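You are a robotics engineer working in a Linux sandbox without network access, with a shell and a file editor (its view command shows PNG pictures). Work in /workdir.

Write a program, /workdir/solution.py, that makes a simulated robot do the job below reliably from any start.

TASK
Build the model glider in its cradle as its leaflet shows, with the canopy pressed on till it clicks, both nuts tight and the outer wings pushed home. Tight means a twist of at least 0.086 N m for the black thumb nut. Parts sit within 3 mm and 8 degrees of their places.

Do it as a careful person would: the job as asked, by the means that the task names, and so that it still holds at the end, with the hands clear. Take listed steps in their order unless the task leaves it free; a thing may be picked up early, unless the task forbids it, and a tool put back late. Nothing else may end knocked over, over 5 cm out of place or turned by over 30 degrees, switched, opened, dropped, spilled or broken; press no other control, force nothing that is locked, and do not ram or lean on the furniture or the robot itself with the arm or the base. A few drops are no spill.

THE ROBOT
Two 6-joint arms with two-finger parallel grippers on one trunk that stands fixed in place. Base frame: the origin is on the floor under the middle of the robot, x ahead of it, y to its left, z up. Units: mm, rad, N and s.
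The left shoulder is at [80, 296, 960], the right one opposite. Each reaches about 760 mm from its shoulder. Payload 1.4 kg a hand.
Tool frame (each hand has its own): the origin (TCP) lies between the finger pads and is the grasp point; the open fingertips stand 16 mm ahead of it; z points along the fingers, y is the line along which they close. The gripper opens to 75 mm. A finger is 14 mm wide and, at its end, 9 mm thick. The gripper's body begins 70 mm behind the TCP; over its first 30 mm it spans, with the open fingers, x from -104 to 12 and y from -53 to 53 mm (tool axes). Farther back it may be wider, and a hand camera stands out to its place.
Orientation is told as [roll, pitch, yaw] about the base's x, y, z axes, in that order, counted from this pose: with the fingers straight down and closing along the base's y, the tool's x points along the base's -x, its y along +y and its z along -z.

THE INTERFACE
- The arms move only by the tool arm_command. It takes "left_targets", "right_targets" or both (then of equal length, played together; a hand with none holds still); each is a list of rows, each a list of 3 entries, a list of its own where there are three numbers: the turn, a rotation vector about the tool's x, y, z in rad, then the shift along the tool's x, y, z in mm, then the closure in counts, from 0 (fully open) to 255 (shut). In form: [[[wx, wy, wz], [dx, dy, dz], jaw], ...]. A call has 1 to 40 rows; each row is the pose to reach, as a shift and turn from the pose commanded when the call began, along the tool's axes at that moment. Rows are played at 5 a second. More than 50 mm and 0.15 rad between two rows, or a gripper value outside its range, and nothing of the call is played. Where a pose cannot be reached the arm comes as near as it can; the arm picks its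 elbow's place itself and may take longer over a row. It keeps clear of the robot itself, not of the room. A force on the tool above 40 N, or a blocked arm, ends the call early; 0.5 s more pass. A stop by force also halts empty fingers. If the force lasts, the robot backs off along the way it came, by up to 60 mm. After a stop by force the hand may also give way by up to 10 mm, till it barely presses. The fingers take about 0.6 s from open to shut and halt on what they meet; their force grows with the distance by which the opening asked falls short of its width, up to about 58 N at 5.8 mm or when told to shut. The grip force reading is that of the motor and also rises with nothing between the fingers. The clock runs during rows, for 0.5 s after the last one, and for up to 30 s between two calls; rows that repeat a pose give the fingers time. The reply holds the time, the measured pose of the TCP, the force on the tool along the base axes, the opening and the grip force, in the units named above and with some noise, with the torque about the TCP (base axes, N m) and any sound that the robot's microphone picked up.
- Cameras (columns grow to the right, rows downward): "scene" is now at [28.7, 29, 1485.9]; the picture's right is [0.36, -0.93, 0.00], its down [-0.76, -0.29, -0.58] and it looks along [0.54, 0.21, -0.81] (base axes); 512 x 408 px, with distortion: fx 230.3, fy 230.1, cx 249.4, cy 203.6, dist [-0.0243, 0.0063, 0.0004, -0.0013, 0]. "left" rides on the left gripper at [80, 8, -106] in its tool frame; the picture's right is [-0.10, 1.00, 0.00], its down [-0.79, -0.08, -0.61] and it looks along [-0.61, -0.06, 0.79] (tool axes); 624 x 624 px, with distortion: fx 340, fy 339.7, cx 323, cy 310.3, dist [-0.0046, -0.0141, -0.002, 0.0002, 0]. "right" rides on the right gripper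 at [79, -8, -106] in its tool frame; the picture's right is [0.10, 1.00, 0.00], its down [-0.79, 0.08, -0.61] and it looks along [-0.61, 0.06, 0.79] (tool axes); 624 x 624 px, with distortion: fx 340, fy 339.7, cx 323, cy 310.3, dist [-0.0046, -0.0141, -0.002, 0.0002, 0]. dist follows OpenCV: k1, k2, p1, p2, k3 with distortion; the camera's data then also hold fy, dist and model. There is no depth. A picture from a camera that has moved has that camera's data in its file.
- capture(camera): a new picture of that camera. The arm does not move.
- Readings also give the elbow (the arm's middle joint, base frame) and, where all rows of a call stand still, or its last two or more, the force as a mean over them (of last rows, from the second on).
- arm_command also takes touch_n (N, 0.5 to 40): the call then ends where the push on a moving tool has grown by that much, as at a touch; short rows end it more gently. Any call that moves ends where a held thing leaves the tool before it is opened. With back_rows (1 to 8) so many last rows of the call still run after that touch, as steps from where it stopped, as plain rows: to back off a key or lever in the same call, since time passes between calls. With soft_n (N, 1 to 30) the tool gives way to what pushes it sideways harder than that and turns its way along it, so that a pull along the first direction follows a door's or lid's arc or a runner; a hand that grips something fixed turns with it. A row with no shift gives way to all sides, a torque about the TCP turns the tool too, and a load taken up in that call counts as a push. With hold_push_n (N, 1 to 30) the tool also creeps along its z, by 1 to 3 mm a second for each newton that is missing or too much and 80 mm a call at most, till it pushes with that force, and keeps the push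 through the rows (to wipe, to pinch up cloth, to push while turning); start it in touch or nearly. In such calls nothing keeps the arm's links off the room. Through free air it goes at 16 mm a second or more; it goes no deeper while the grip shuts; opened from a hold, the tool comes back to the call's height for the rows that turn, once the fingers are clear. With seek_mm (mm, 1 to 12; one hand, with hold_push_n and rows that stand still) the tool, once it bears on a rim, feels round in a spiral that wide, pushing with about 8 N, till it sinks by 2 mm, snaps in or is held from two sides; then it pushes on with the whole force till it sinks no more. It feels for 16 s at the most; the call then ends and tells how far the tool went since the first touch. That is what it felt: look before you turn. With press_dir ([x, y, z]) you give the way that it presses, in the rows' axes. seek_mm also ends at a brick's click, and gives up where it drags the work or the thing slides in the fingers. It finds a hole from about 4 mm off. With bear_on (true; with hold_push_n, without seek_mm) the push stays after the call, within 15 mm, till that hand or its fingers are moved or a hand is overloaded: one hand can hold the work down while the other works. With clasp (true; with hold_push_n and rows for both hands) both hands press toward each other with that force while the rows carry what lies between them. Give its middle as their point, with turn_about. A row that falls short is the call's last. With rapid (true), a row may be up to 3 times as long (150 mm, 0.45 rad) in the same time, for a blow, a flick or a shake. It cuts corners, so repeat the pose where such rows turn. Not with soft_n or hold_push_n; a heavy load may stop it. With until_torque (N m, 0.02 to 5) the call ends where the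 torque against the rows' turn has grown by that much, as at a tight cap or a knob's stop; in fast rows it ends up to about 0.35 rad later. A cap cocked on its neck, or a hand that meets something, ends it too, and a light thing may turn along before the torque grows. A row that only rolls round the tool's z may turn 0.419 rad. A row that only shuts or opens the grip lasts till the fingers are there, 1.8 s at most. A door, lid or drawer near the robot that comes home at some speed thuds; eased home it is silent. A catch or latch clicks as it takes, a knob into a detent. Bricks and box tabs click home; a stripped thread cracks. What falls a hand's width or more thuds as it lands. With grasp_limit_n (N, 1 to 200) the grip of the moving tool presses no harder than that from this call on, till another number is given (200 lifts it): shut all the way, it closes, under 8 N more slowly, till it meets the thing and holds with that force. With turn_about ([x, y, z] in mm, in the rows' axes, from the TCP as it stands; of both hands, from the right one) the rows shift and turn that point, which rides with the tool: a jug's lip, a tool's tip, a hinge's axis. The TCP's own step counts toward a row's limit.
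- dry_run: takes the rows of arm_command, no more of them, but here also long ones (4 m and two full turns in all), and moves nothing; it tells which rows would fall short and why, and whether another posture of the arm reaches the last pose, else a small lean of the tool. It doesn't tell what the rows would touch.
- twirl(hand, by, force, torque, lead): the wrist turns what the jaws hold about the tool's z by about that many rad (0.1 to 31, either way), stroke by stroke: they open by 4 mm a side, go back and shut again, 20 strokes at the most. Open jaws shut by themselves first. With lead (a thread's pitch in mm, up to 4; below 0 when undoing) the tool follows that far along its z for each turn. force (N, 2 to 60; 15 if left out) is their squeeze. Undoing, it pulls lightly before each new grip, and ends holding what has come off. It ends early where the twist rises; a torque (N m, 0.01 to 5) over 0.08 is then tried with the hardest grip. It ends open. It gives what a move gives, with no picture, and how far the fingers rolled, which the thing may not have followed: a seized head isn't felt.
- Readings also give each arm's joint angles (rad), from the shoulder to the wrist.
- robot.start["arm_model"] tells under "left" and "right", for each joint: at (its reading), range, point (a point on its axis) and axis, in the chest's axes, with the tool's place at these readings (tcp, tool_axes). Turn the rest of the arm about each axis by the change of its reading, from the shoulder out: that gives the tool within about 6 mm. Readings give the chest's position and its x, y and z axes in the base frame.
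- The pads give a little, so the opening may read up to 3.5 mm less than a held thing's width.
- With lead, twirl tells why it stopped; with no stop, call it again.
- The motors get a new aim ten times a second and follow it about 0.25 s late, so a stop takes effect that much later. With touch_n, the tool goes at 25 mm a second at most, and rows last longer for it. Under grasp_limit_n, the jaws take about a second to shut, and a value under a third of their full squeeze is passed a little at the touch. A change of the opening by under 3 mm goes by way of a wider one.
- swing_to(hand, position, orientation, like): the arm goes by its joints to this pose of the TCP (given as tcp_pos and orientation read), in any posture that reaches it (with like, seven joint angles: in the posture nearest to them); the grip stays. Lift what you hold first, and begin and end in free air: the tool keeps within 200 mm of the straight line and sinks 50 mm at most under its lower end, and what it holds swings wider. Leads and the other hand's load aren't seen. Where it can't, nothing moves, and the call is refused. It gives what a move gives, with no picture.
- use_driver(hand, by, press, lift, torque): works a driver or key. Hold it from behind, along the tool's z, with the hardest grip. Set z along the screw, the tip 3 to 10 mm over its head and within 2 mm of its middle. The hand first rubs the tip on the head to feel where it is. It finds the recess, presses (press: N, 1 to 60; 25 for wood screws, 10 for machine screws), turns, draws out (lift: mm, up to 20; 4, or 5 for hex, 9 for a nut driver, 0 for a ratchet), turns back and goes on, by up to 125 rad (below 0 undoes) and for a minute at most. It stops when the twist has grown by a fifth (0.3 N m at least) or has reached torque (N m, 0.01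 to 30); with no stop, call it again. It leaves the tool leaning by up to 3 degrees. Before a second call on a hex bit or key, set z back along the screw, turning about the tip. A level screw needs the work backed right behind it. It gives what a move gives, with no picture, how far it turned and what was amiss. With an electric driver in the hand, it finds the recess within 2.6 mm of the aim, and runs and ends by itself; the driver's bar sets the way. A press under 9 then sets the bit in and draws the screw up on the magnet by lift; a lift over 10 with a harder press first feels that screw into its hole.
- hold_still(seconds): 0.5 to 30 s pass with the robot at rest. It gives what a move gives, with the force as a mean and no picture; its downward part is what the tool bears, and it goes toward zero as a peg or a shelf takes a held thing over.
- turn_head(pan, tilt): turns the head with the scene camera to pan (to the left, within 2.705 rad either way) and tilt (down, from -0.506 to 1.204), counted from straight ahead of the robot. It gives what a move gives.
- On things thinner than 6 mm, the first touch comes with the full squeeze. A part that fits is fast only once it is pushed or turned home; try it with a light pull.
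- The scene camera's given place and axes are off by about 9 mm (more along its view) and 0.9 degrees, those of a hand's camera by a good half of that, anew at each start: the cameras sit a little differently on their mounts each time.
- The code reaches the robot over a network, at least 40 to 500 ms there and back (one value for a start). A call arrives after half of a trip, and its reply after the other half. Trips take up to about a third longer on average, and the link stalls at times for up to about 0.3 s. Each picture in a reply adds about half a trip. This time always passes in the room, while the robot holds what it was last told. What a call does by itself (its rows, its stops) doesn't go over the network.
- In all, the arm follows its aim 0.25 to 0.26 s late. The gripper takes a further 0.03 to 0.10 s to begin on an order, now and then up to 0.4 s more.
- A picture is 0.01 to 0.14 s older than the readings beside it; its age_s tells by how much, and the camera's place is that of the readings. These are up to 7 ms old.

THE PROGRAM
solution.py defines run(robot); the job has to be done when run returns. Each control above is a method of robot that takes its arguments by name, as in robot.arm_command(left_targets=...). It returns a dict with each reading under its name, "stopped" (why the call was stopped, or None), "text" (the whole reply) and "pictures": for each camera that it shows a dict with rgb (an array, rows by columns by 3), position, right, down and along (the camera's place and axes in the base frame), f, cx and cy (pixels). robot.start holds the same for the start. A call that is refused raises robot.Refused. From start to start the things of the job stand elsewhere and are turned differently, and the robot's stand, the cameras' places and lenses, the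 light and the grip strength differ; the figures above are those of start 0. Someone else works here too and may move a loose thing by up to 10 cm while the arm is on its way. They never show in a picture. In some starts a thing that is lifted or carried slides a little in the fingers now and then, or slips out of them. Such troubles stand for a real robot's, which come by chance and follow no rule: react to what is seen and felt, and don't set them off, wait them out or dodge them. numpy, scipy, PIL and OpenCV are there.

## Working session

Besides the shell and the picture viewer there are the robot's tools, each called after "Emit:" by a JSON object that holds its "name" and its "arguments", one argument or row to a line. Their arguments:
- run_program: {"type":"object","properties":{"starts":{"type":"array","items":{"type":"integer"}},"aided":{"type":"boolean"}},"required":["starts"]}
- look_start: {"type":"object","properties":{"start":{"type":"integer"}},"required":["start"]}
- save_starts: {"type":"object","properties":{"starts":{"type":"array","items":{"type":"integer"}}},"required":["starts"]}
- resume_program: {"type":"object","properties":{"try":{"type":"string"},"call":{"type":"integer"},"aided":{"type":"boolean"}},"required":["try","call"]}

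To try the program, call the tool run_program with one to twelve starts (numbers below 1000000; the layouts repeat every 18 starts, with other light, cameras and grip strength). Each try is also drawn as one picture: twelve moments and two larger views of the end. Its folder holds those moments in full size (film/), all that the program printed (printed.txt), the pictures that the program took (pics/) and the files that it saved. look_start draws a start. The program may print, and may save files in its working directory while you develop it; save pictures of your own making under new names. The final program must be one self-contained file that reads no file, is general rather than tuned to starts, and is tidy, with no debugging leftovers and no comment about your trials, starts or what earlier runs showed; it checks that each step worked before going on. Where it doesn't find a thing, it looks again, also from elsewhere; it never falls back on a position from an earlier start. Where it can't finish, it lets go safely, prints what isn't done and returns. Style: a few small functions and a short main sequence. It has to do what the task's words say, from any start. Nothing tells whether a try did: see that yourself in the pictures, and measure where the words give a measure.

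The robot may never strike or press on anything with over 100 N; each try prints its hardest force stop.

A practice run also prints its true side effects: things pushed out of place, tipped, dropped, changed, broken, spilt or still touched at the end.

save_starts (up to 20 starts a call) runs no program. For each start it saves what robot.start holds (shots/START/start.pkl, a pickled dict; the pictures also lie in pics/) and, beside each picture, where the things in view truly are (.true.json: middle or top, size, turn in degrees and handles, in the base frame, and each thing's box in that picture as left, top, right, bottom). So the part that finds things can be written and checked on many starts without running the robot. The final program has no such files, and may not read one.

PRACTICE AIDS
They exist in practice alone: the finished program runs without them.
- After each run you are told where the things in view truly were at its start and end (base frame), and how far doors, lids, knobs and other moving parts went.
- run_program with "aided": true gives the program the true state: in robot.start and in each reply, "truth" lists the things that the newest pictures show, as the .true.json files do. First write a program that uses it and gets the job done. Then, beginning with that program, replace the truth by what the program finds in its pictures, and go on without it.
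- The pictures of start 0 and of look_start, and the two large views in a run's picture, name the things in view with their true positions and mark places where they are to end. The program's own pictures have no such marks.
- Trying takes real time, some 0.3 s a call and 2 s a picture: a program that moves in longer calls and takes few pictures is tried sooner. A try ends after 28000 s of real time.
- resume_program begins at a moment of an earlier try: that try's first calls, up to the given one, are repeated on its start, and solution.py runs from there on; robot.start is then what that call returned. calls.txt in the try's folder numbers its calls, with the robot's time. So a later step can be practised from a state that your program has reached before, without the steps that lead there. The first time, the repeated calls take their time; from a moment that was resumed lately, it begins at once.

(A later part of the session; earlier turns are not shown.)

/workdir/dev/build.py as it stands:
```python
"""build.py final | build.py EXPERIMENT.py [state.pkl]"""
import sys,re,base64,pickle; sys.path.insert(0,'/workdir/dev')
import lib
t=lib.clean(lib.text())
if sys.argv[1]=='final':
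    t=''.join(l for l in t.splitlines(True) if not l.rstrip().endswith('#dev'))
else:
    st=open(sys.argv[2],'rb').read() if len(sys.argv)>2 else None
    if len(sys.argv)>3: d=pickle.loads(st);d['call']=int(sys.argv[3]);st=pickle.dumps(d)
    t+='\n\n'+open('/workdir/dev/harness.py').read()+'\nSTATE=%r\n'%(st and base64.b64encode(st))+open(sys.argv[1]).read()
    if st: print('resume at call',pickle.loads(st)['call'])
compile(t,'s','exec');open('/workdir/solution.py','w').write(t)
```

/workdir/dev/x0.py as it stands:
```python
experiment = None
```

```bash
cd /workdir; cat src/10_geometry.py src/30_vision.py
```

```text
# ---------------------------------------------------------------- geometry

def rx(a):
    return np.array([[1, 0, 0], [0, np.cos(a), -np.sin(a)], [0, np.sin(a), np.cos(a)]])


def ry(a):
    return np.array([[np.cos(a), 0, np.sin(a)], [0, 1, 0], [-np.sin(a), 0, np.cos(a)]])


def rz(a):
    return np.array([[np.cos(a), -np.sin(a), 0], [np.sin(a), np.cos(a), 0], [0, 0, 1]])


def pose(position=(0, 0, 0), turn=np.eye(3)):
    matrix = np.eye(4)
    matrix[:3, :3], matrix[:3, 3] = turn, position
    return matrix


def inv(matrix):
    return pose(-matrix[:3, :3].T @ matrix[:3, 3], matrix[:3, :3].T)


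def apply(matrix, points):
    return np.asarray(points, float) @ matrix[:3, :3].T + matrix[:3, 3]


def from_step(step):
    """The pose that a shift and a rotation vector stand for."""
    return pose(step[:3], Rotation.from_rotvec(step[3:6]).as_matrix())


def to_step(matrix):
    return np.r_[matrix[:3, 3], Rotation.from_matrix(matrix[:3, :3]).as_rotvec()]


def heading(matrix):
    return np.arctan2(matrix[1, 0] - matrix[0, 1], matrix[0, 0] + matrix[1, 1])


def raised(matrix, height):
    return pose((0, 0, height)) @ matrix


def unit(vectors):
    return vectors / (norm(vectors, axis=-1, keepdims=True) + 1e-9)


def spread(shift, turn):
    """Standard deviations of a pose, from mm and degrees."""
    return np.r_[np.ones(3) * shift, np.ones(3) * np.radians(turn)]


class Shape:
    """Convex solids (colour, corners) and flat marks (colour, outline, normal), sampled along their edges and faces.
    A solid without a colour is known only roughly: it hides and hinders, but its edges are not looked for."""

    def __init__(self, solids, marks=()):
        self.solids, self.marks = solids, marks
        self.corners = np.vstack([item[1] for item in (*solids, *marks)])
        self.low, self.high = self.corners.min(0), self.corners.max(0)
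        self.middle = (self.low + self.high) / 2
        self.radius = norm(self.corners - self.middle, axis=1).max()
        hulls = [ConvexHull(corners) for _, corners in solids]
        planes = [np.unique(hull.equations.round(4), axis=0) for hull in hulls]
        self.planes, self.first = np.vstack(planes), np.cumsum([0] + [len(p) for p in planes[:-1]])
        self.sample_edges(hulls)
        self.sample_faces(hulls)
        self.probes = np.vstack([self.corners, self.points[::max(2, len(self.points) // 350)], self.skin[:200]])

    def sample_edges(self, hulls):
        edges, base = [], 0
        for (colour, corners), hull in zip(self.solids, hulls):
            for i, k in np.argwhere(hull.neighbors > np.arange(len(hull.neighbors))[:, None]):
                one, other = hull.equations[[i, hull.neighbors[i, k]], :3]
                if one @ other < 0.9999:
                    edges.append((*(base + np.delete(hull.simplices[i], k)), one, other, one + other, one @ other < 0.6, colour))
            base += len(corners)
        for colour, corners, normal in self.marks:
            for k, corner in enumerate(corners):
                inward = corners.mean(0) - corner
                edges.append((base + k, base + (k + 1) % len(corners), normal, normal, inward, True, colour))
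            base += len(corners)
        start, end, *traits = map(np.array, zip(*edges))
        length = norm(self.corners[end] - self.corners[start], axis=1)
        count = np.maximum(1, np.round(length / np.clip(self.radius / 30, 0.7, 2))).astype(int)
        self.start, self.end, self.length = (np.repeat(v, count) for v in (start, end, length / count))
        self.normal1, self.normal2, self.outward, self.sharp, self.colour = (np.repeat(v, count, axis=0) for v in traits)
        self.share = np.concatenate([(np.arange(n) + 0.5) / n for n in count])[:, None]
        self.points = self.corners[self.start] * (1 - self.share) + self.corners[self.end] * self.share
        self.along = unit(self.corners[self.end] - self.corners[self.start])

    def sample_faces(self, hulls, count=500):
        random = np.random.default_rng(0)
        faces = np.vstack([hull.points[hull.simplices] for hull in hulls])
        area = norm(np.cross(faces[:, 1] - faces[:, 0], faces[:, 2] - faces[:, 0]), axis=1)
        chosen = random.choice(len(faces), count, p=area / area.sum())
        self.skin = np.einsum('nk,nkd->nd', random.dirichlet((1, 1, 1), count), faces[chosen])
        self.skin_normal = np.vstack([hull.equations[:, :3] for hull in hulls])[chosen]
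        self.skin_colour = np.repeat([colour for colour, _ in self.solids], [len(h.simplices) for h in hulls])[chosen]

    def distance(self, points):
        """A lower bound of each point's distance from the solids, negative inside."""
        return np.maximum.reduceat(points @ self.planes[:, :3].T + self.planes[:, 3], self.first, axis=1).min(1)

    def gap(self, points, most):
        """How near the points come to the solids, if nearer than the most."""
        near = points[((points > self.low - most) & (points < self.high + most)).all(1)]
        return min(self.distance(near).min(), most) if len(near) else most

    def hides(self, points, eye, grow):
        """Which points the solids, grown by so much, hide from the eye."""
        ray = eye - points
        nearest = np.clip(((self.middle - points) * ray).sum(1) / (ray * ray).sum(1), 0, 1)
        near = norm(points + nearest[:, None] * ray - self.middle, axis=1) < self.radius + 3
        room = grow - points[near] @ self.planes[:, :3].T - self.planes[:, 3]
        rate = ray[near] @ self.planes[:, :3].T + 1e-9
        enter = np.maximum.reduceat(np.where(rate < 0, room / rate, 0), self.first, axis=1)
        leave = np.minimum.reduceat(np.where(rate > 0, room / rate, 1), self.first, axis=1)
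        near[near] = (np.maximum(enter, 0) < leave).any(1)
        return near

    def outline(self, eye):
        """The edge samples that show from the eye, and which of them lie on the silhouette."""
        one, other = (((eye - self.points) * normal).sum(1) for normal in (self.normal1, self.normal2))
        shown = np.flatnonzero(np.where(self.sharp, np.maximum(one, other) > 0, one * other < 0) & (self.colour != ''))
        shown = shown[~self.hides(self.points[shown], eye, -0.15)]
        return shown, (one * other < 0)[shown]


class Thing:
    """A rigid body. Its place is given in its parent's frame, or in the base frame if it has none.
    Its anchor is the place that each new look at it starts from."""

    def __init__(self, name, shape, place=None, parent=None):
        self.name, self.shape, self.place, self.parent, self.anchor = name, shape, place, parent, place

    @property
    def pose(self):
        return self.parent.pose @ self.place if self.parent else self.place

    @property
    def middle(self):
        return apply(self.pose, self.shape.middle)

    def put(self, where, parent):
        self.parent, self.place = parent, from_step(to_step(inv(parent.pose) @ where if parent else where))

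    def rides_on(self, other):
        return self is other or (self.parent is not None and self.parent.rides_on(other))
# ---------------------------------------------------------------- vision

class Picture:
    """A picture with its camera's pose, its colours balanced on the green mat."""

    def __init__(self, shot, camera):
        self.camera, self.maps = camera, {}
        self.matrix = np.array([[shot['f'], 0, shot['cx']], [0, shot['fy'], shot['cy']], [0, 0, 1]])
        self.dist = np.array(shot['dist'], float)
        self.rgb = shot['rgb'].astype('f4')
        hue, saturation, value = cv2.split(cv2.cvtColor(self.rgb, cv2.COLOR_RGB2HSV))
        mat = (abs(hue - 145) < 30) & (abs(saturation - 0.37) < 0.17) & (value > 40)
        gain = COLOURS['mat'][0] / np.median(self.rgb[mat], axis=0) if mat.mean() > 0.02 else np.ones(3)
        self.tint, self.light = tint_and_light(cv2.GaussianBlur(self.rgb, (0, 0), 0.6) * gain.astype('f4'))
        self.free = np.pad(np.ones(np.array(mat.shape) - 12, 'u1'), 6)

    @property
    def eye(self):
        return self.camera[:3, 3]

    def cover(self, things):
        """Leaves out the part of the picture that these things take up."""
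        for thing in things:
            for _, corners in thing.shape.solids[:1 if thing.name in ('left', 'right') else None]:
                outline = cv2.convexHull(self.project(apply(thing.pose, corners)).clip(-3000, 3000).round().astype('i4'))
                cv2.fillConvexPoly(self.free, outline, 0)
                cv2.polylines(self.free, [outline], True, 0, 6)

    def project(self, points):
        local = (points - self.eye) @ self.camera[:3, :3]
        x, y = (local[..., k] / np.maximum(local[..., 2], 1e-3) for k in (0, 1))
        k1, k2, p1, p2, _ = self.dist
        r2 = np.minimum(x * x + y * y, 2.5)
        radial = 1 + k1 * r2 + k2 * r2 * r2
        u, v = x * radial + 2 * p1 * x * y + p2 * (r2 + 2 * x * x), y * radial + p1 * (r2 + 2 * y * y) + 2 * p2 * x * y
        return np.stack([u, v], -1) * np.diag(self.matrix)[:2] + self.matrix[:2, 2]

    def is_free(self, pixels):
        at = np.clip(pixels.round(), 0, np.array(self.free.shape[::-1]) - 1).astype(int)
        return self.free[at[..., 1], at[..., 0]] > 0

    def shows(self, points, blockers=(), grow=0.4):
        shown = self.is_free(self.project(points))
        for thing in blockers:
            into = inv(thing.pose)
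            shown[shown] = ~thing.shape.hides(apply(into, points[shown]), apply(into, self.eye), grow)
        return shown

    def likeness(self, colour):
        """For each pixel, from 0 to 1, how well it suits the colour."""
        if colour not in self.maps:
            rgb, tolerance, darkest, lightest = COLOURS[colour]
            off_tint = norm(self.tint - tint_and_light(np.array(rgb, 'f4'))[0], axis=-1) / tolerance
            off_light = (self.light - np.clip(self.light, np.log(darkest + 10), np.log(lightest + 10))) / 0.15
            self.maps[colour] = np.exp(-0.5 * (off_tint ** 2 + off_light ** 2)).astype('f4')
        return self.maps[colour]

    def suits(self, colours, pixels):
        """The likeness at rows of pixels, each row for its own colour."""
        result = np.zeros(pixels.shape[:2], 'f4')
        for colour in set(colours):
            result[colours == colour] = pick(self.likeness(colour), pixels[colours == colour])
        return result


def camera_pose(shot):
    return pose(shot['position'], Rotation.from_matrix(np.c_[shot['right'], shot['down'], shot['along']]).as_matrix())


def tint_and_light(rgb):
    return (rgb + 12) / (rgb + 12).sum(-1, keepdims=True), np.log(rgb.max(-1) + 10)


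def pick(image, pixels, kind=cv2.INTER_LINEAR):
    return cv2.remap(image, pixels.astype('f4'), None, kind, borderMode=cv2.BORDER_REPLICATE)


def trace(picture, thing, scene):
    """The thing's edge samples that the picture should show: points, pixels, outward normals in the picture,
    their shift per mm of the point's shift, lengths in pixels, colours, and which lie on the silhouette."""
    shape, where = thing.shape, thing.pose
    index, rim = shape.outline(apply(inv(where), picture.eye))
    points = apply(where, shape.points[index])
    shown = picture.shows(points, [other for other in scene if other is not thing])
    index, rim, points = index[shown], rim[shown], points[shown]
    pixels = picture.project(points)
    slope = np.stack([(picture.project(points + 0.01 * axis) - pixels) / 0.01 for axis in np.eye(3)], 2)
    along, outward = (np.einsum('nij,nj->ni', slope, v[index] @ where[:3, :3].T) for v in (shape.along, shape.outward))
    normal = unit(along[:, ::-1] * (1, -1))
    normal *= np.where((normal * outward).sum(1) < 0, -1, 1)[:, None]
    length = norm(along, axis=1) * shape.length[index]
    return points, pixels, normal, np.einsum('ni,nij->nj', normal, slope), length, shape.colour[index], rim, index


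def edge_profile(picture, pixels, normal, colours, reach):
    """Along each normal, in half pixels out to the reach: the picture's gradient, and from 0 to 1 how much it looks like that edge."""
    offsets = np.arange(-reach - 0.5, reach + 0.6, 0.5)
    line = pixels[:, None] + offsets[:, None] * normal[:, None]
    across = (normal[:, ::-1] * (1, -1))[:, None]
    rgb = sum(pick(picture.rgb, line + k * across, cv2.INTER_CUBIC) for k in (-1, 0, 1)) / 3
    gradient = norm(rgb[:, 2:] - rgb[:, :-2], axis=2)
    inside = picture.suits(colours, line[:, 1:-1] - 1.8 * normal[:, None])
    peak = gradient >= maximum_filter1d(gradient, 5, axis=1)
    strength = np.maximum(gradient - 3, 0)
    return gradient, peak * strength / (strength + 8) * (0.3 + 0.7 * inside)


def gather(pictures, things, scene, pivot, reach):
    """For all shown edge samples: their outward shift in pixels per step of the pivot, their weights and their profiles."""
    rows = []
    for picture, thing in product(pictures, things):
        points, pixels, normal, slope, length, colours, rim, _ = trace(picture, thing, scene)
        if len(points):
            shift = np.c_[slope @ pivot[:3, :3], np.cross(points - pivot[:3, 3], slope) @ pivot[:3, :3], rim]
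            rows.append((shift, np.minimum(length, 4), *edge_profile(picture, pixels, normal, colours, reach)))
    return [np.concatenate(column) for column in zip(*rows)]


def coarse_step(shift, weight, likely, sigma, reach):
    """The step that lays the most edge samples on likely edges, by an annealed random search."""
    random = np.random.default_rng(0)
    rows = random.choice(len(weight), 250, p=weight / weight.sum())
    shift, likely = shift[rows, :6], likely[rows]
    steps = random.normal(size=(3000, 6)) * sigma * random.uniform(0.3, 1.3, (3000, 1))
    for blur in np.geomspace(max(reach / 8, 1.2), 0.8, 5):
        near = np.exp(-0.5 * (np.arange(-6, 6.1, 0.5) / blur) ** 2)
        padded = np.pad(likely, ((0, 0), (13, 13)))
        table = (sliding_window_view(padded, len(near), axis=1) * near).max(2)
        at = np.clip(np.rint(2 * (steps @ shift.T + reach) + 1).astype(int), 0, table.shape[1] - 1)
        score = 60 * table[np.arange(len(rows)), at].mean(1) - 0.5 * ((steps / sigma) ** 2).sum(1)
        best = steps[np.argsort(-score)[:60]]
        scatter = np.linalg.inv(6 * shift.T @ shift / len(rows) / blur ** 2 + np.diag(4 / sigma ** 2))
        steps = np.vstack([best, np.repeat(best, 16, 0) + random.normal(size=(960, 6)) @ np.linalg.cholesky(scatter).T])
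    return best[0]


def nearest_edges(gradient, likely, reach):
    """For each profile, the offset of its likeliest edge near the middle, and how likely that is."""
    offsets = np.arange(-reach, reach + 0.1, 0.5)
    at = 1 + (likely * np.exp(-0.5 * (offsets / (0.55 * reach)) ** 2))[:, 1:-1].argmax(1)
    before, here, after = (gradient[np.arange(len(at)), at + k] for k in (-1, 0, 1))
    fraction = np.clip(0.25 * (before - after) / np.minimum(before + after - 2 * here, -1e-6), -0.25, 0.25)
    return offsets[at] + fraction, likely[np.arange(len(at)), at]


def fit(pictures, thing, sigma, scene, pivot=None):
    """Moves the thing, with all that rides on it, until its edges lie on those in the pictures. Sigma tells how far off
    it may be, along and about the pivot's axes. Returns the share of its outline that the pictures bear out."""
    things = [other for other in scene if other.rides_on(thing)]
    pivot = pose(thing.middle, thing.pose[:3, :3]) if pivot is None else pivot
    grip, step = inv(pivot) @ thing.pose, np.zeros(7)
    prior = np.diag(np.r_[sigma, 0.25] ** -2.0)
    for stage, reach in enumerate((2, 0, 4, 3, 2.5, 2.5)):
        reach = reach or np.clip(np.ceil(2.5 * np.percentile(norm(shift[:, :6] * sigma, axis=1), 80)), 5, 40)
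        rows = gather(pictures, things, scene, pivot @ from_step(step), reach)
        if not rows or rows[1].sum() < 25:
            return 0.0
        shift, weight, gradient, likely = rows
        if stage == 1:
            step[:6] = coarse_step(shift, weight, likely, sigma, reach)
        elif stage > 1:
            offset, sure = nearest_edges(gradient, likely, reach)
            offset, change = offset - shift[:, 6] * step[6], np.zeros(7)
            for _ in range(4):
                miss = offset - shift @ change
                trust = weight * sure / (1 + (miss / (reach / 4)) ** 2) ** 2 / (1 + weight.sum() / 1200)
                change = np.linalg.solve(shift.T * trust @ shift + prior, shift.T @ (trust * offset) - prior @ step)
            step += change
        thing.put(pivot @ from_step(step) @ grip, thing.parent)
    return float(np.average(np.minimum(sure / 0.5, 1) * np.exp(-0.5 * (miss / 0.9) ** 2), weights=weight))


def colour_scores(picture, shape, poses):
    """For each pose, how well the faces' colours show within the outline and not just outside of it."""
    skin = np.flatnonzero((shape.skin_colour != '') & (shape.distance(shape.skin) > -0.2))[:110]
    edge = np.random.default_rng(0).choice(np.flatnonzero((shape.normal1 != shape.normal2).any(1) & (shape.colour != '')), 260)
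    turns, shifts = poses[:, :3, :3], poses[:, None, :3, 3]
    view = unit(np.einsum('nji,nj->ni', turns, picture.eye - poses[:, :3, 3]) - shape.middle)
    margin = 2 + 2 * norm(picture.eye - poses[0, :3, 3]) / picture.matrix[0, 0]
    facing = np.maximum(shape.skin_normal[skin] @ view.T, 0)
    on_rim = (shape.normal1[edge] @ view.T) * (shape.normal2[edge] @ view.T) < 0
    inside, outside = (picture.project(points @ turns.transpose(0, 2, 1) + shifts).transpose(1, 0, 2)
                       for points in (shape.skin[skin], shape.points[edge] + margin * unit(shape.outward[edge])))
    within = np.where(picture.is_free(inside), picture.suits(shape.skin_colour[skin], inside), 0.3)
    beyond = np.where(picture.is_free(outside), picture.suits(shape.colour[edge], outside), 0.3)
    return (within * facing).sum(0) / (facing.sum(0) + 1e-6) * (1 - (beyond * on_rim).sum(0) / (on_rim.sum(0) + 1e-6))


def level_poses(places, rest):
    """The resting pose, turned about the vertical and shifted, for rows of (x, y, heading)."""
    poses = np.tile(np.eye(4), (len(places), 1, 1))
    poses[:, :3, :3], poses[:, :2, 3] = Rotation.from_euler('z', places[:, 2:]).as_matrix(), places[:, :2]
    return poses @ rest


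def guesses(picture, shape, rest, blockers, count=3):
    """The likeliest few poses of a shape that rests so somewhere on the table, judged by colours."""
    random, middle = np.random.default_rng(0), apply(rest, shape.middle)
    rest, pitch = pose(-middle * (1, 1, 0)) @ rest, np.clip(shape.radius / 5, 3, 12)
    upward = (shape.skin_normal @ rest[2, :3] > 0.5) & (shape.distance(shape.skin) > -0.2)
    colour = max(COLOURS, key=list(shape.skin_colour[upward]).count)
    height = apply(rest, shape.skin[upward & (shape.skin_colour == colour)])[:, 2].mean()
    grid = np.array(list(product(np.arange(*WORKSPACE[0], pitch), np.arange(*WORKSPACE[1], pitch), [height])))
    grid = grid[picture.shows(grid)]
    size = int(np.clip(shape.radius * picture.matrix[0, 0] / (picture.eye[2] - TABLE) / 2, 1, 15))
    near_mat = cv2.dilate(picture.likeness('mat'), np.ones((4 * size + 9,) * 2))
    promise = cv2.blur(picture.likeness(colour), (size, size)) * near_mat
    promise = promise[tuple(picture.project(grid).round().astype(int).T[::-1])] * picture.shows(grid, blockers, 3.0)
    seeds = grid[np.argsort(-promise)[:min(500, (promise > 0.15).sum())], :2]
    if not len(seeds):
        return []
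    places = np.c_[seeds[random.integers(len(seeds), size=3000)], random.uniform(-np.pi, np.pi, 3000)]
    scale = np.array([pitch, pitch, 0.25])
    for shrink in (1, 0.6, 0.35, 0.2, 0):
        scores = colour_scores(picture, shape, level_poses(places, rest))
        order = np.argsort(-scores)
        cells = np.floor(places[order] / (scale * (3, 3, 2) * max(shrink, 0.6)))
        best = order[np.sort(np.unique(cells, axis=0, return_index=True)[1])][:60]
        places = np.repeat(places[best], 12, 0)
        places[np.arange(len(places)) % 12 > 0] += random.normal(size=(11 * len(best), 3)) * scale * shrink
    found = []
    for where, score in zip(level_poses(places[::12], rest), scores[best]):
        if score > 0.2 and all(norm(apply(where, shape.corners) - apply(other, shape.corners), axis=1).max() > shape.radius for other in found):
            found.append(where)
    return found[:count]
```

```bash
cd /workdir; python3 dev/build.py dev/x0.py
```

```text
(no output)
```

Emit:
{"name": "run_program", "arguments": {
  "starts": [54,55,59,60,62,67,71,57],
  "aided": true
}}

```text
start 54: the program ran to its end; ended at 897 s after 516 calls; force stops 0; side effects: none; picture: runs/024_start54/film.png
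truly, at the start (base frame, mm): white fuselage middle [506.0, -175.0, 783.0], turned -95.0 degrees; brass nose weight middle [495.0, 285.0, 752.0], turned -49.0 degrees; yellow flight battery middle [510.0, 197.0, 752.0], turned 170.0 degrees; white wing centre middle [520.0, -14.0, 763.0], turned -93.0 degrees; orange tailplane middle [607.0, -18.0, 761.0], turned -93.0 degrees; grey motor pod middle [452.0, 191.0, 769.0], turned 91.0 degrees; blue fin middle [640.0, 196.0, 782.0], turned -75.0 degrees; red outer wing middle [388.0, -23.0, 763.0], turned -91.0 degrees; green outer wing middle [377.0, 286.0, 763.0], turned -92.0 degrees; blue canopy middle [401.0, 446.0, 751.0], turned 16.0 degrees; black thumb nut middle [469.0, 450.0, 745.0], turned 14.0 degrees; black thumb nut middle [508.0, 415.0, 745.0], turned -89.0 degrees; red wing's holder middle [388.0, -11.0, 749.0], turned -91.0 degrees; fuselage holder middle [512.0, -175.0, 756.0], turned -95.0 degrees; green wing's holder middle [377.0, 274.0, 749.0], turned -92.0 degrees; tailplane holder middle [565.0, -16.0, 749.0], turned -93.0 degrees
truly, at the end (base frame, mm): white fuselage middle [519.0, 130.0, 798.0], turned -90.0 degrees; white wing centre middle [521.0, -13.0, 763.0], turned -93.0 degrees; orange tailplane middle [637.0, -4.0, 761.0], turned -69.0 degrees; grey motor pod middle [475.0, 350.0, 769.0], turned 0.0 degrees; blue fin middle [621.0, 274.0, 782.0], turned -76.0 degrees; red outer wing middle [388.0, -23.0, 763.0], turned -91.0 degrees; green outer wing middle [377.0, 286.0, 763.0], turned -92.0 degrees; blue canopy middle [410.0, 130.0, 811.0], turned -90.0 degrees; black thumb nut middle [469.0, 450.0, 745.0], turned 14.0 degrees; black thumb nut middle [508.0, 415.0,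 745.0], turned -89.0 degrees; wing jig middle [439.0, 730.0, 763.0], turned -90.0 degrees; green wing's holder middle [377.0, 274.0, 749.0], turned -92.0 degrees
Stopped, as neither arm can bring the tailplane to its seat. Not done: tailplane, wing centre, wing nut, tail nut, fin, pod, green wing, red wing
516 END t=837 cpu=106

start 55: the program ran to its end; ended at 1996 s after 1012 calls; force stops 0; side effects: none; picture: runs/024_start55/film.png
truly, at the start (base frame, mm): white fuselage middle [521.0, -233.0, 783.0], turned -92.0 degrees; brass nose weight middle [381.0, 431.0, 752.0], turned -156.0 degrees; yellow flight battery middle [353.0, 62.0, 752.0], turned -23.0 degrees; white wing centre middle [497.0, -81.0, 763.0], turned -99.0 degrees; orange tailplane middle [583.0, -94.0, 761.0], turned -99.0 degrees; grey motor pod middle [496.0, 217.0, 769.0], turned 54.0 degrees; blue fin middle [633.0, 153.0, 782.0], turned -82.0 degrees; red outer wing middle [353.0, -82.0, 763.0], turned -96.0 degrees; green outer wing middle [369.0, 188.0, 763.0], turned -64.0 degrees; blue canopy middle [476.0, 383.0, 751.0], turned 47.0 degrees; black thumb nut middle [620.0, 378.0, 745.0], turned -77.0 degrees; black thumb nut middle [587.0, 294.0, 745.0], turned -72.0 degrees; red wing's holder middle [354.0, -70.0, 749.0], turned -96.0 degrees; wing jig middle [439.0, 680.0, 763.0], turned -90.0 degrees; tailplane holder middle [541.0, -88.0, 749.0], turned -99.0 degrees; green wing's holder middle [374.0, 177.0, 749.0], turned -64.0 degrees
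truly, at the end (base frame, mm): white fuselage middle [519.0, 80.0, 797.0], turned -90.0 degrees; white wing centre middle [490.0, 80.0, 821.0], turned -88.0 degrees; orange tailplane middle [644.0, 80.0, 805.0], turned -92.0 degrees; grey motor pod middle [539.0, 80.0, 831.0], turned -90.0 degrees; blue fin middle [688.0, 80.0, 824.0], turned -90.0 degrees; red outer wing middle [493.0, -49.0, 829.0], turned -89.0 degrees; green outer wing middle [486.0, 209.0, 829.0], turned -88.0 degrees; blue canopy middle [410.0, 80.0, 811.0], turned -90.0 degrees; black thumb nut middle [481.0, 80.0, 831.0], turned -133.0 degrees; wing jig middle [439.0, 680.0, 763.0], turned -90.0 degrees
1012 END t=1824 cpu=161

start 59: the program ran to its end; ended at 1758 s after 877 calls; force stops 0; side effects: none; picture: runs/024_start59/film.png
truly, at the start (base frame, mm): white fuselage middle [490.0, -227.0, 783.0], turned -96.0 degrees; brass nose weight middle [348.0, 143.0, 752.0], turned 5.0 degrees; yellow flight battery middle [425.0, 400.0, 752.0], turned 14.0 degrees; white wing centre middle [454.0, -93.0, 763.0], turned -56.0 degrees; orange tailplane middle [527.0, -45.0, 761.0], turned -56.0 degrees; grey motor pod middle [481.0, 202.0, 769.0], turned -57.0 degrees; blue fin middle [571.0, 156.0, 782.0], turned -92.0 degrees; red outer wing middle [301.0, -63.0, 763.0], turned -94.0 degrees; green outer wing middle [376.0, 262.0, 763.0], turned -87.0 degrees; blue canopy middle [558.0, 455.0, 751.0], turned 113.0 degrees; black thumb nut middle [590.0, 389.0, 745.0], turned 4.0 degrees; black thumb nut middle [513.0, 348.0, 745.0], turned -96.0 degrees; green wing's holder middle [377.0, 250.0, 749.0], turned -87.0 degrees; red wing's holder middle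 [302.0, -51.0, 749.0], turned -94.0 degrees; fin holder middle [564.0, 196.0, 750.0], turned -92.0 degrees; tailplane holder middle [492.0, -68.0, 749.0], turned -56.0 degrees
truly, at the end (base frame, mm): white fuselage middle [468.0, 80.0, 797.0], turned -90.0 degrees; white wing centre middle [440.0, 80.0, 821.0], turned -90.0 degrees; orange tailplane middle [593.0, 80.0, 805.0], turned -89.0 degrees; grey motor pod middle [488.0, 80.0, 831.0], turned -90.0 degrees; blue fin middle [637.0, 80.0, 824.0], turned -90.0 degrees; red outer wing middle [441.0, -50.0, 829.0], turned -89.0 degrees; green outer wing middle [439.0, 209.0, 829.0], turned -90.0 degrees; blue canopy middle [360.0, 80.0, 811.0], turned -90.0 degrees; black thumb nut middle [430.0, 80.0, 831.0], turned -49.0 degrees; black thumb nut middle [586.0, 80.0, 813.0], turned -107.0 degrees; wing jig middle [389.0, 680.0, 763.0], turned -90.0 degrees; green wing's holder middle [377.0, 250.0, 749.0], turned -87.0 degrees; brass joiner tube middle [527.0, 680.0, 762.0], turned -90.0 degrees
877 END t=1682 cpu=150

start 60: the program ran to its end; ended at 2012 s after 978 calls; force stops 0; side effects: none; picture: runs/024_start60/film.png
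truly, at the start (base frame, mm): white fuselage middle [582.0, -177.0, 783.0], turned -91.0 degrees; brass nose weight middle [281.0, 402.0, 752.0], turned -111.0 degrees; yellow flight battery middle [413.0, 336.0, 752.0], turned 61.0 degrees; white wing centre middle [472.0, -1.0, 763.0], turned -111.0 degrees; orange tailplane middle [553.0, -33.0, 761.0], turned -111.0 degrees; grey motor pod middle [397.0, 186.0, 769.0], turned 86.0 degrees; blue fin middle [502.0, 210.0, 782.0], turned -102.0 degrees; red outer wing middle [314.0, -14.0, 763.0], turned -90.0 degrees; green outer wing middle [306.0, 240.0, 763.0], turned -85.0 degrees; blue canopy middle [600.0, 487.0, 751.0], turned 67.0 degrees; black thumb nut middle [359.0, 454.0, 745.0], turned 9.0 degrees; black thumb nut middle [474.0, 399.0, 745.0], turned -61.0 degrees; red wing's holder middle [314.0, -2.0, 749.0], turned -90.0 degrees; green wing's holder middle [308.0, 228.0, 749.0], turned -85.0 degrees; tailplane holder middle [514.0, -17.0, 749.0], turned -111.0 degrees; fin holder middle [502.0, 251.0, 750.0], turned -102.0 degrees
truly, at the end (base frame, mm): white fuselage middle [469.0, 130.0, 797.0], turned -90.0 degrees; white wing centre middle [441.0, 130.0, 821.0], turned -91.0 degrees; orange tailplane middle [594.0, 129.0, 805.0], turned -88.0 degrees; grey motor pod middle [383.0, 253.0, 754.0], turned -94.0 degrees; blue fin middle [638.0, 130.0, 824.0], turned -89.0 degrees; red outer wing middle [314.0, -14.0, 763.0], turned -90.0 degrees; green outer wing middle [306.0, 240.0, 763.0], turned -85.0 degrees; blue canopy middle [360.0, 130.0, 811.0], turned -90.0 degrees; black thumb nut middle [587.0, 130.0, 813.0], turned -122.0 degrees; black thumb nut middle [431.0, 130.0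, 831.0], turned -109.0 degrees; wing jig middle [389.0, 730.0, 763.0], turned -90.0 degrees; green wing's holder middle [308.0, 228.0, 749.0], turned -85.0 degrees
Stopped, as the pod could not be found. Not done: pod, green wing, red wing
978 END t=1816 cpu=177

start 62: the program ran to its end; ended at 1762 s after 984 calls; force stops 0; side effects: none; picture: runs/024_start62/film.png
truly, at the start (base frame, mm): white fuselage middle [602.0, -283.0, 783.0], turned -88.0 degrees; brass nose weight middle [516.0, 86.0, 752.0], turned -114.0 degrees; yellow flight battery middle [338.0, 65.0, 752.0], turned 100.0 degrees; white wing centre middle [480.0, -95.0, 763.0], turned -76.0 degrees; orange tailplane middle [564.0, -73.0, 761.0], turned -76.0 degrees; grey motor pod middle [638.0, 360.0, 769.0], turned -106.0 degrees; blue fin middle [495.0, 177.0, 782.0], turned -86.0 degrees; red outer wing middle [377.0, -146.0, 763.0], turned -92.0 degrees; green outer wing middle [367.0, 182.0, 763.0], turned -79.0 degrees; blue canopy middle [421.0, 355.0, 751.0], turned -53.0 degrees; black thumb nut middle [566.0, 371.0, 745.0], turned -111.0 degrees; black thumb nut middle [563.0, 138.0, 745.0], turned -69.0 degrees; green wing's holder middle [370.0, 170.0, 749.0], turned -79.0 degrees; red wing's holder middle [377.0, -134.0, 749.0], turned -92.0 degrees; fin holder middle [483.0, 216.0, 750.0], turned -86.0 degrees; tailplane holder middle [524.0, -84.0, 749.0], turned -76.0 degrees
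truly, at the end (base frame, mm): white fuselage middle [519.0, 30.0, 797.0], turned -90.0 degrees; white wing centre middle [491.0, 30.0, 821.0], turned -91.0 degrees; orange tailplane middle [643.0, 30.0, 805.0], turned -90.0 degrees; grey motor pod middle [638.0, 360.0, 769.0], turned -106.0 degrees; blue fin middle [446.0, 149.0, 783.0], turned -115.0 degrees; red outer wing middle [377.0, -146.0, 763.0], turned -92.0 degrees; green outer wing middle [367.0, 182.0, 763.0], turned -79.0 degrees; blue canopy middle [410.0, 30.0, 811.0], turned -89.0 degrees; black thumb nut middle [637.0, 31.0, 813.0], turned -126.0 degrees; black thumb nut middle [481.0, 30.0, 831.0], turned -91.0 degrees; wing jig middle [439.0, 630.0, 763.0], turned -90.0 degrees
Stopped, as the left arm was stopped: out of reach. Not done: fin, pod, green wing, red wing
984 END t=1606 cpu=153

start 67: the program ran to its end; ended at 1947 s after 971 calls; force stops 0; side effects: none; picture: runs/024_start67/film.png
truly, at the start (base frame, mm): white fuselage middle [421.0, -330.0, 783.0], turned -91.0 degrees; brass nose weight middle [527.0, 124.0, 752.0], turned -156.0 degrees; yellow flight battery middle [395.0, 190.0, 752.0], turned 180.0 degrees; white wing centre middle [481.0, -204.0, 763.0], turned -59.0 degrees; orange tailplane middle [556.0, -159.0, 761.0], turned -59.0 degrees; grey motor pod middle [442.0, 31.0, 769.0], turned -84.0 degrees; blue fin middle [601.0, 52.0, 782.0], turned -86.0 degrees; red outer wing middle [326.0, -142.0, 763.0], turned -119.0 degrees; green outer wing middle [320.0, 160.0, 763.0], turned -94.0 degrees; blue canopy middle [302.0, 311.0, 751.0], turned -171.0 degrees; black thumb nut middle [522.0, 286.0, 745.0], turned -92.0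 degrees; black thumb nut middle [606.0, 216.0, 745.0], turned -121.0 degrees; red wing's holder middle [332.0, -132.0, 749.0], turned -119.0 degrees; wing jig middle [389.0, 580.0, 763.0], turned -90.0 degrees; fuselage holder middle [427.0, -330.0, 756.0], turned -91.0 degrees; tailplane holder middle [520.0, -181.0, 749.0], turned -59.0 degrees
truly, at the end (base frame, mm): white fuselage middle [469.0, -20.0, 797.0], turned -90.0 degrees; white wing centre middle [441.0, -19.0, 821.0], turned -90.0 degrees; orange tailplane middle [593.0, -20.0, 805.0], turned -87.0 degrees; grey motor pod middle [489.0, -20.0, 831.0], turned -90.0 degrees; blue fin middle [638.0, -20.0, 825.0], turned -90.0 degrees; red outer wing middle [440.0, -148.0, 829.0], turned -91.0 degrees; green outer wing middle [441.0, 110.0, 829.0], turned -90.0 degrees; blue canopy middle [360.0, -20.0, 811.0], turned -90.0 degrees; black thumb nut middle [431.0, -20.0, 831.0], turned 169.0 degrees; black thumb nut middle [587.0, -20.0, 813.0], turned -149.0 degrees; wing jig middle [389.0, 580.0, 763.0], turned -90.0 degrees; fuselage holder middle [427.0, -330.0, 756.0], turned -91.0 degrees; brass joiner tube middle [527.0, 580.0, 762.0], turned -90.0 degrees; spruce spar middle [550.0, 580.0, 761.0], turned -90.0 degrees; spruce spar middle [573.0, 580.0, 761.0], turned -90.0 degrees; stick holder middle [575.0, 580.0, 751.0], turned -90.0 degrees
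971 END t=1795 cpu=160

start 71: the program ran to its end; ended at 1852 s after 958 calls; force stops 0; side effects: none; picture: runs/024_start71/film.png
truly, at the start (base frame, mm): white fuselage middle [499.0, -374.0, 783.0], turned -91.0 degrees; brass nose weight middle [359.0, 180.0, 752.0], turned 57.0 degrees; yellow flight battery middle [565.0, 170.0, 752.0], turned 151.0 degrees; white wing centre middle [481.0, -203.0, 763.0], turned -79.0 degrees; orange tailplane middle [566.0, -187.0, 761.0], turned -79.0 degrees; grey motor pod middle [581.0, 255.0, 769.0], turned -165.0 degrees; blue fin middle [574.0, 31.0, 782.0], turned -87.0 degrees; red outer wing middle [381.0, -239.0, 763.0], turned -91.0 degrees; green outer wing middle [370.0, 69.0, 763.0], turned -90.0 degrees; blue canopy middle [459.0, 164.0, 751.0], turned -28.0 degrees; black thumb nut middle [496.0, 259.0, 745.0], turned 156.0 degrees; black thumb nut middle [491.0, 65.0, 745.0], turned -117.0 degrees; red wing's holder middle [382.0, -227.0, 749.0], turned -91.0 degrees; wing jig middle [439.0, 530.0, 763.0], turned -90.0 degrees; tailplane holder middle [525.0, -195.0, 749.0], turned -79.0 degrees; fuselage holder middle [505.0, -374.0, 756.0], turned -91.0 degrees
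truly, at the end (base frame, mm): white fuselage middle [518.0, -70.0, 797.0], turned -90.0 degrees; white wing centre middle [489.0, -70.0, 821.0], turned -87.0 degrees; orange tailplane middle [642.0, -70.0, 805.0], turned -87.0 degrees; grey motor pod middle [538.0, -69.0, 831.0], turned -90.0 degrees; blue fin middle [686.0, -70.0, 824.0], turned -90.0 degrees; red outer wing middle [494.0, -199.0, 829.0], turned -88.0 degrees; green outer wing middle [483.0, 59.0, 829.0], turned -87.0 degrees; blue canopy middle [409.0, -70.0, 811.0], turned -90.0 degrees; black thumb nut middle [635.0, -70.0, 813.0], turned 135.0 degrees; black thumb nut middle [479.0, -70.0, 831.0], turned -96.0 degrees; wing jig middle [439.0, 530.0, 763.0], turned -90.0 degrees; fuselage holder middle [505.0, -374.0, 756.0], turned -91.0 degrees; red wing's holder middle [382.0, -227.0, 749.0], turned -91.0 degrees; brass joiner tube middle [577.0, 530.0, 762.0], turned -90.0 degrees
958 END t=1795 cpu=165

start 57: the program ran to its end; ended at 890 s after 437 calls; force stops 0; side effects: none; picture: runs/024_start57/film.png
truly, at the start (base frame, mm): white fuselage middle [564.0, -285.0, 783.0], turned -85.0 degrees; yellow flight battery middle [556.0, 382.0, 752.0], turned 107.0 degrees; white wing centre middle [519.0, -110.0, 763.0], turned -117.0 degrees; orange tailplane middle [597.0, -149.0, 761.0], turned -117.0 degrees; grey motor pod middle [463.0, 328.0, 769.0], turned -110.0 degrees; blue fin middle [578.0, 112.0, 782.0], turned -60.0 degrees; red outer wing middle [396.0, -117.0, 763.0], turned -105.0 degrees; green outer wing middle [385.0, 185.0, 763.0], turned -113.0 degrees; blue canopy middle [384.0, 375.0, 751.0], turned 171.0 degrees; black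 thumb nut middle [670.0, 344.0, 745.0], turned -67.0 degrees; wing jig middle [439.0, 630.0, 763.0], turned -90.0 degrees; green wing's holder middle [380.0, 174.0, 749.0], turned -113.0 degrees; fuselage holder middle [571.0, -284.0, 756.0], turned -85.0 degrees; brass joiner tube middle [577.0, 630.0, 762.0], turned -90.0 degrees; spruce spar middle [600.0, 630.0, 761.0], turned -90.0 degrees; red wing's holder middle [399.0, -105.0, 749.0], turned -105.0 degrees
truly, at the end (base frame, mm): white fuselage middle [519.0, 30.0, 798.0], turned -90.0 degrees; white wing centre middle [519.0, -110.0, 763.0], turned -117.0 degrees; orange tailplane middle [650.0, -21.0, 779.0], turned -92.0 degrees; grey motor pod middle [463.0, 328.0, 769.0], turned -110.0 degrees; blue fin middle [541.0, 183.0, 782.0], turned -60.0 degrees; red outer wing middle [396.0, -117.0, 763.0], turned -105.0 degrees; green outer wing middle [385.0, 185.0, 763.0], turned -113.0 degrees; blue canopy middle [410.0, 29.0, 812.0], turned -90.0 degrees; wing jig middle [439.0, 630.0, 763.0], turned -90.0 degrees; brass joiner tube middle [577.0, 630.0, 762.0], turned -90.0 degrees
Stopped, as the tailplane does not show under the fingers. Not done: tailplane, wing centre, wing nut, tail nut, fin, pod, green wing, red wing
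437 END t=795 cpu=96
```

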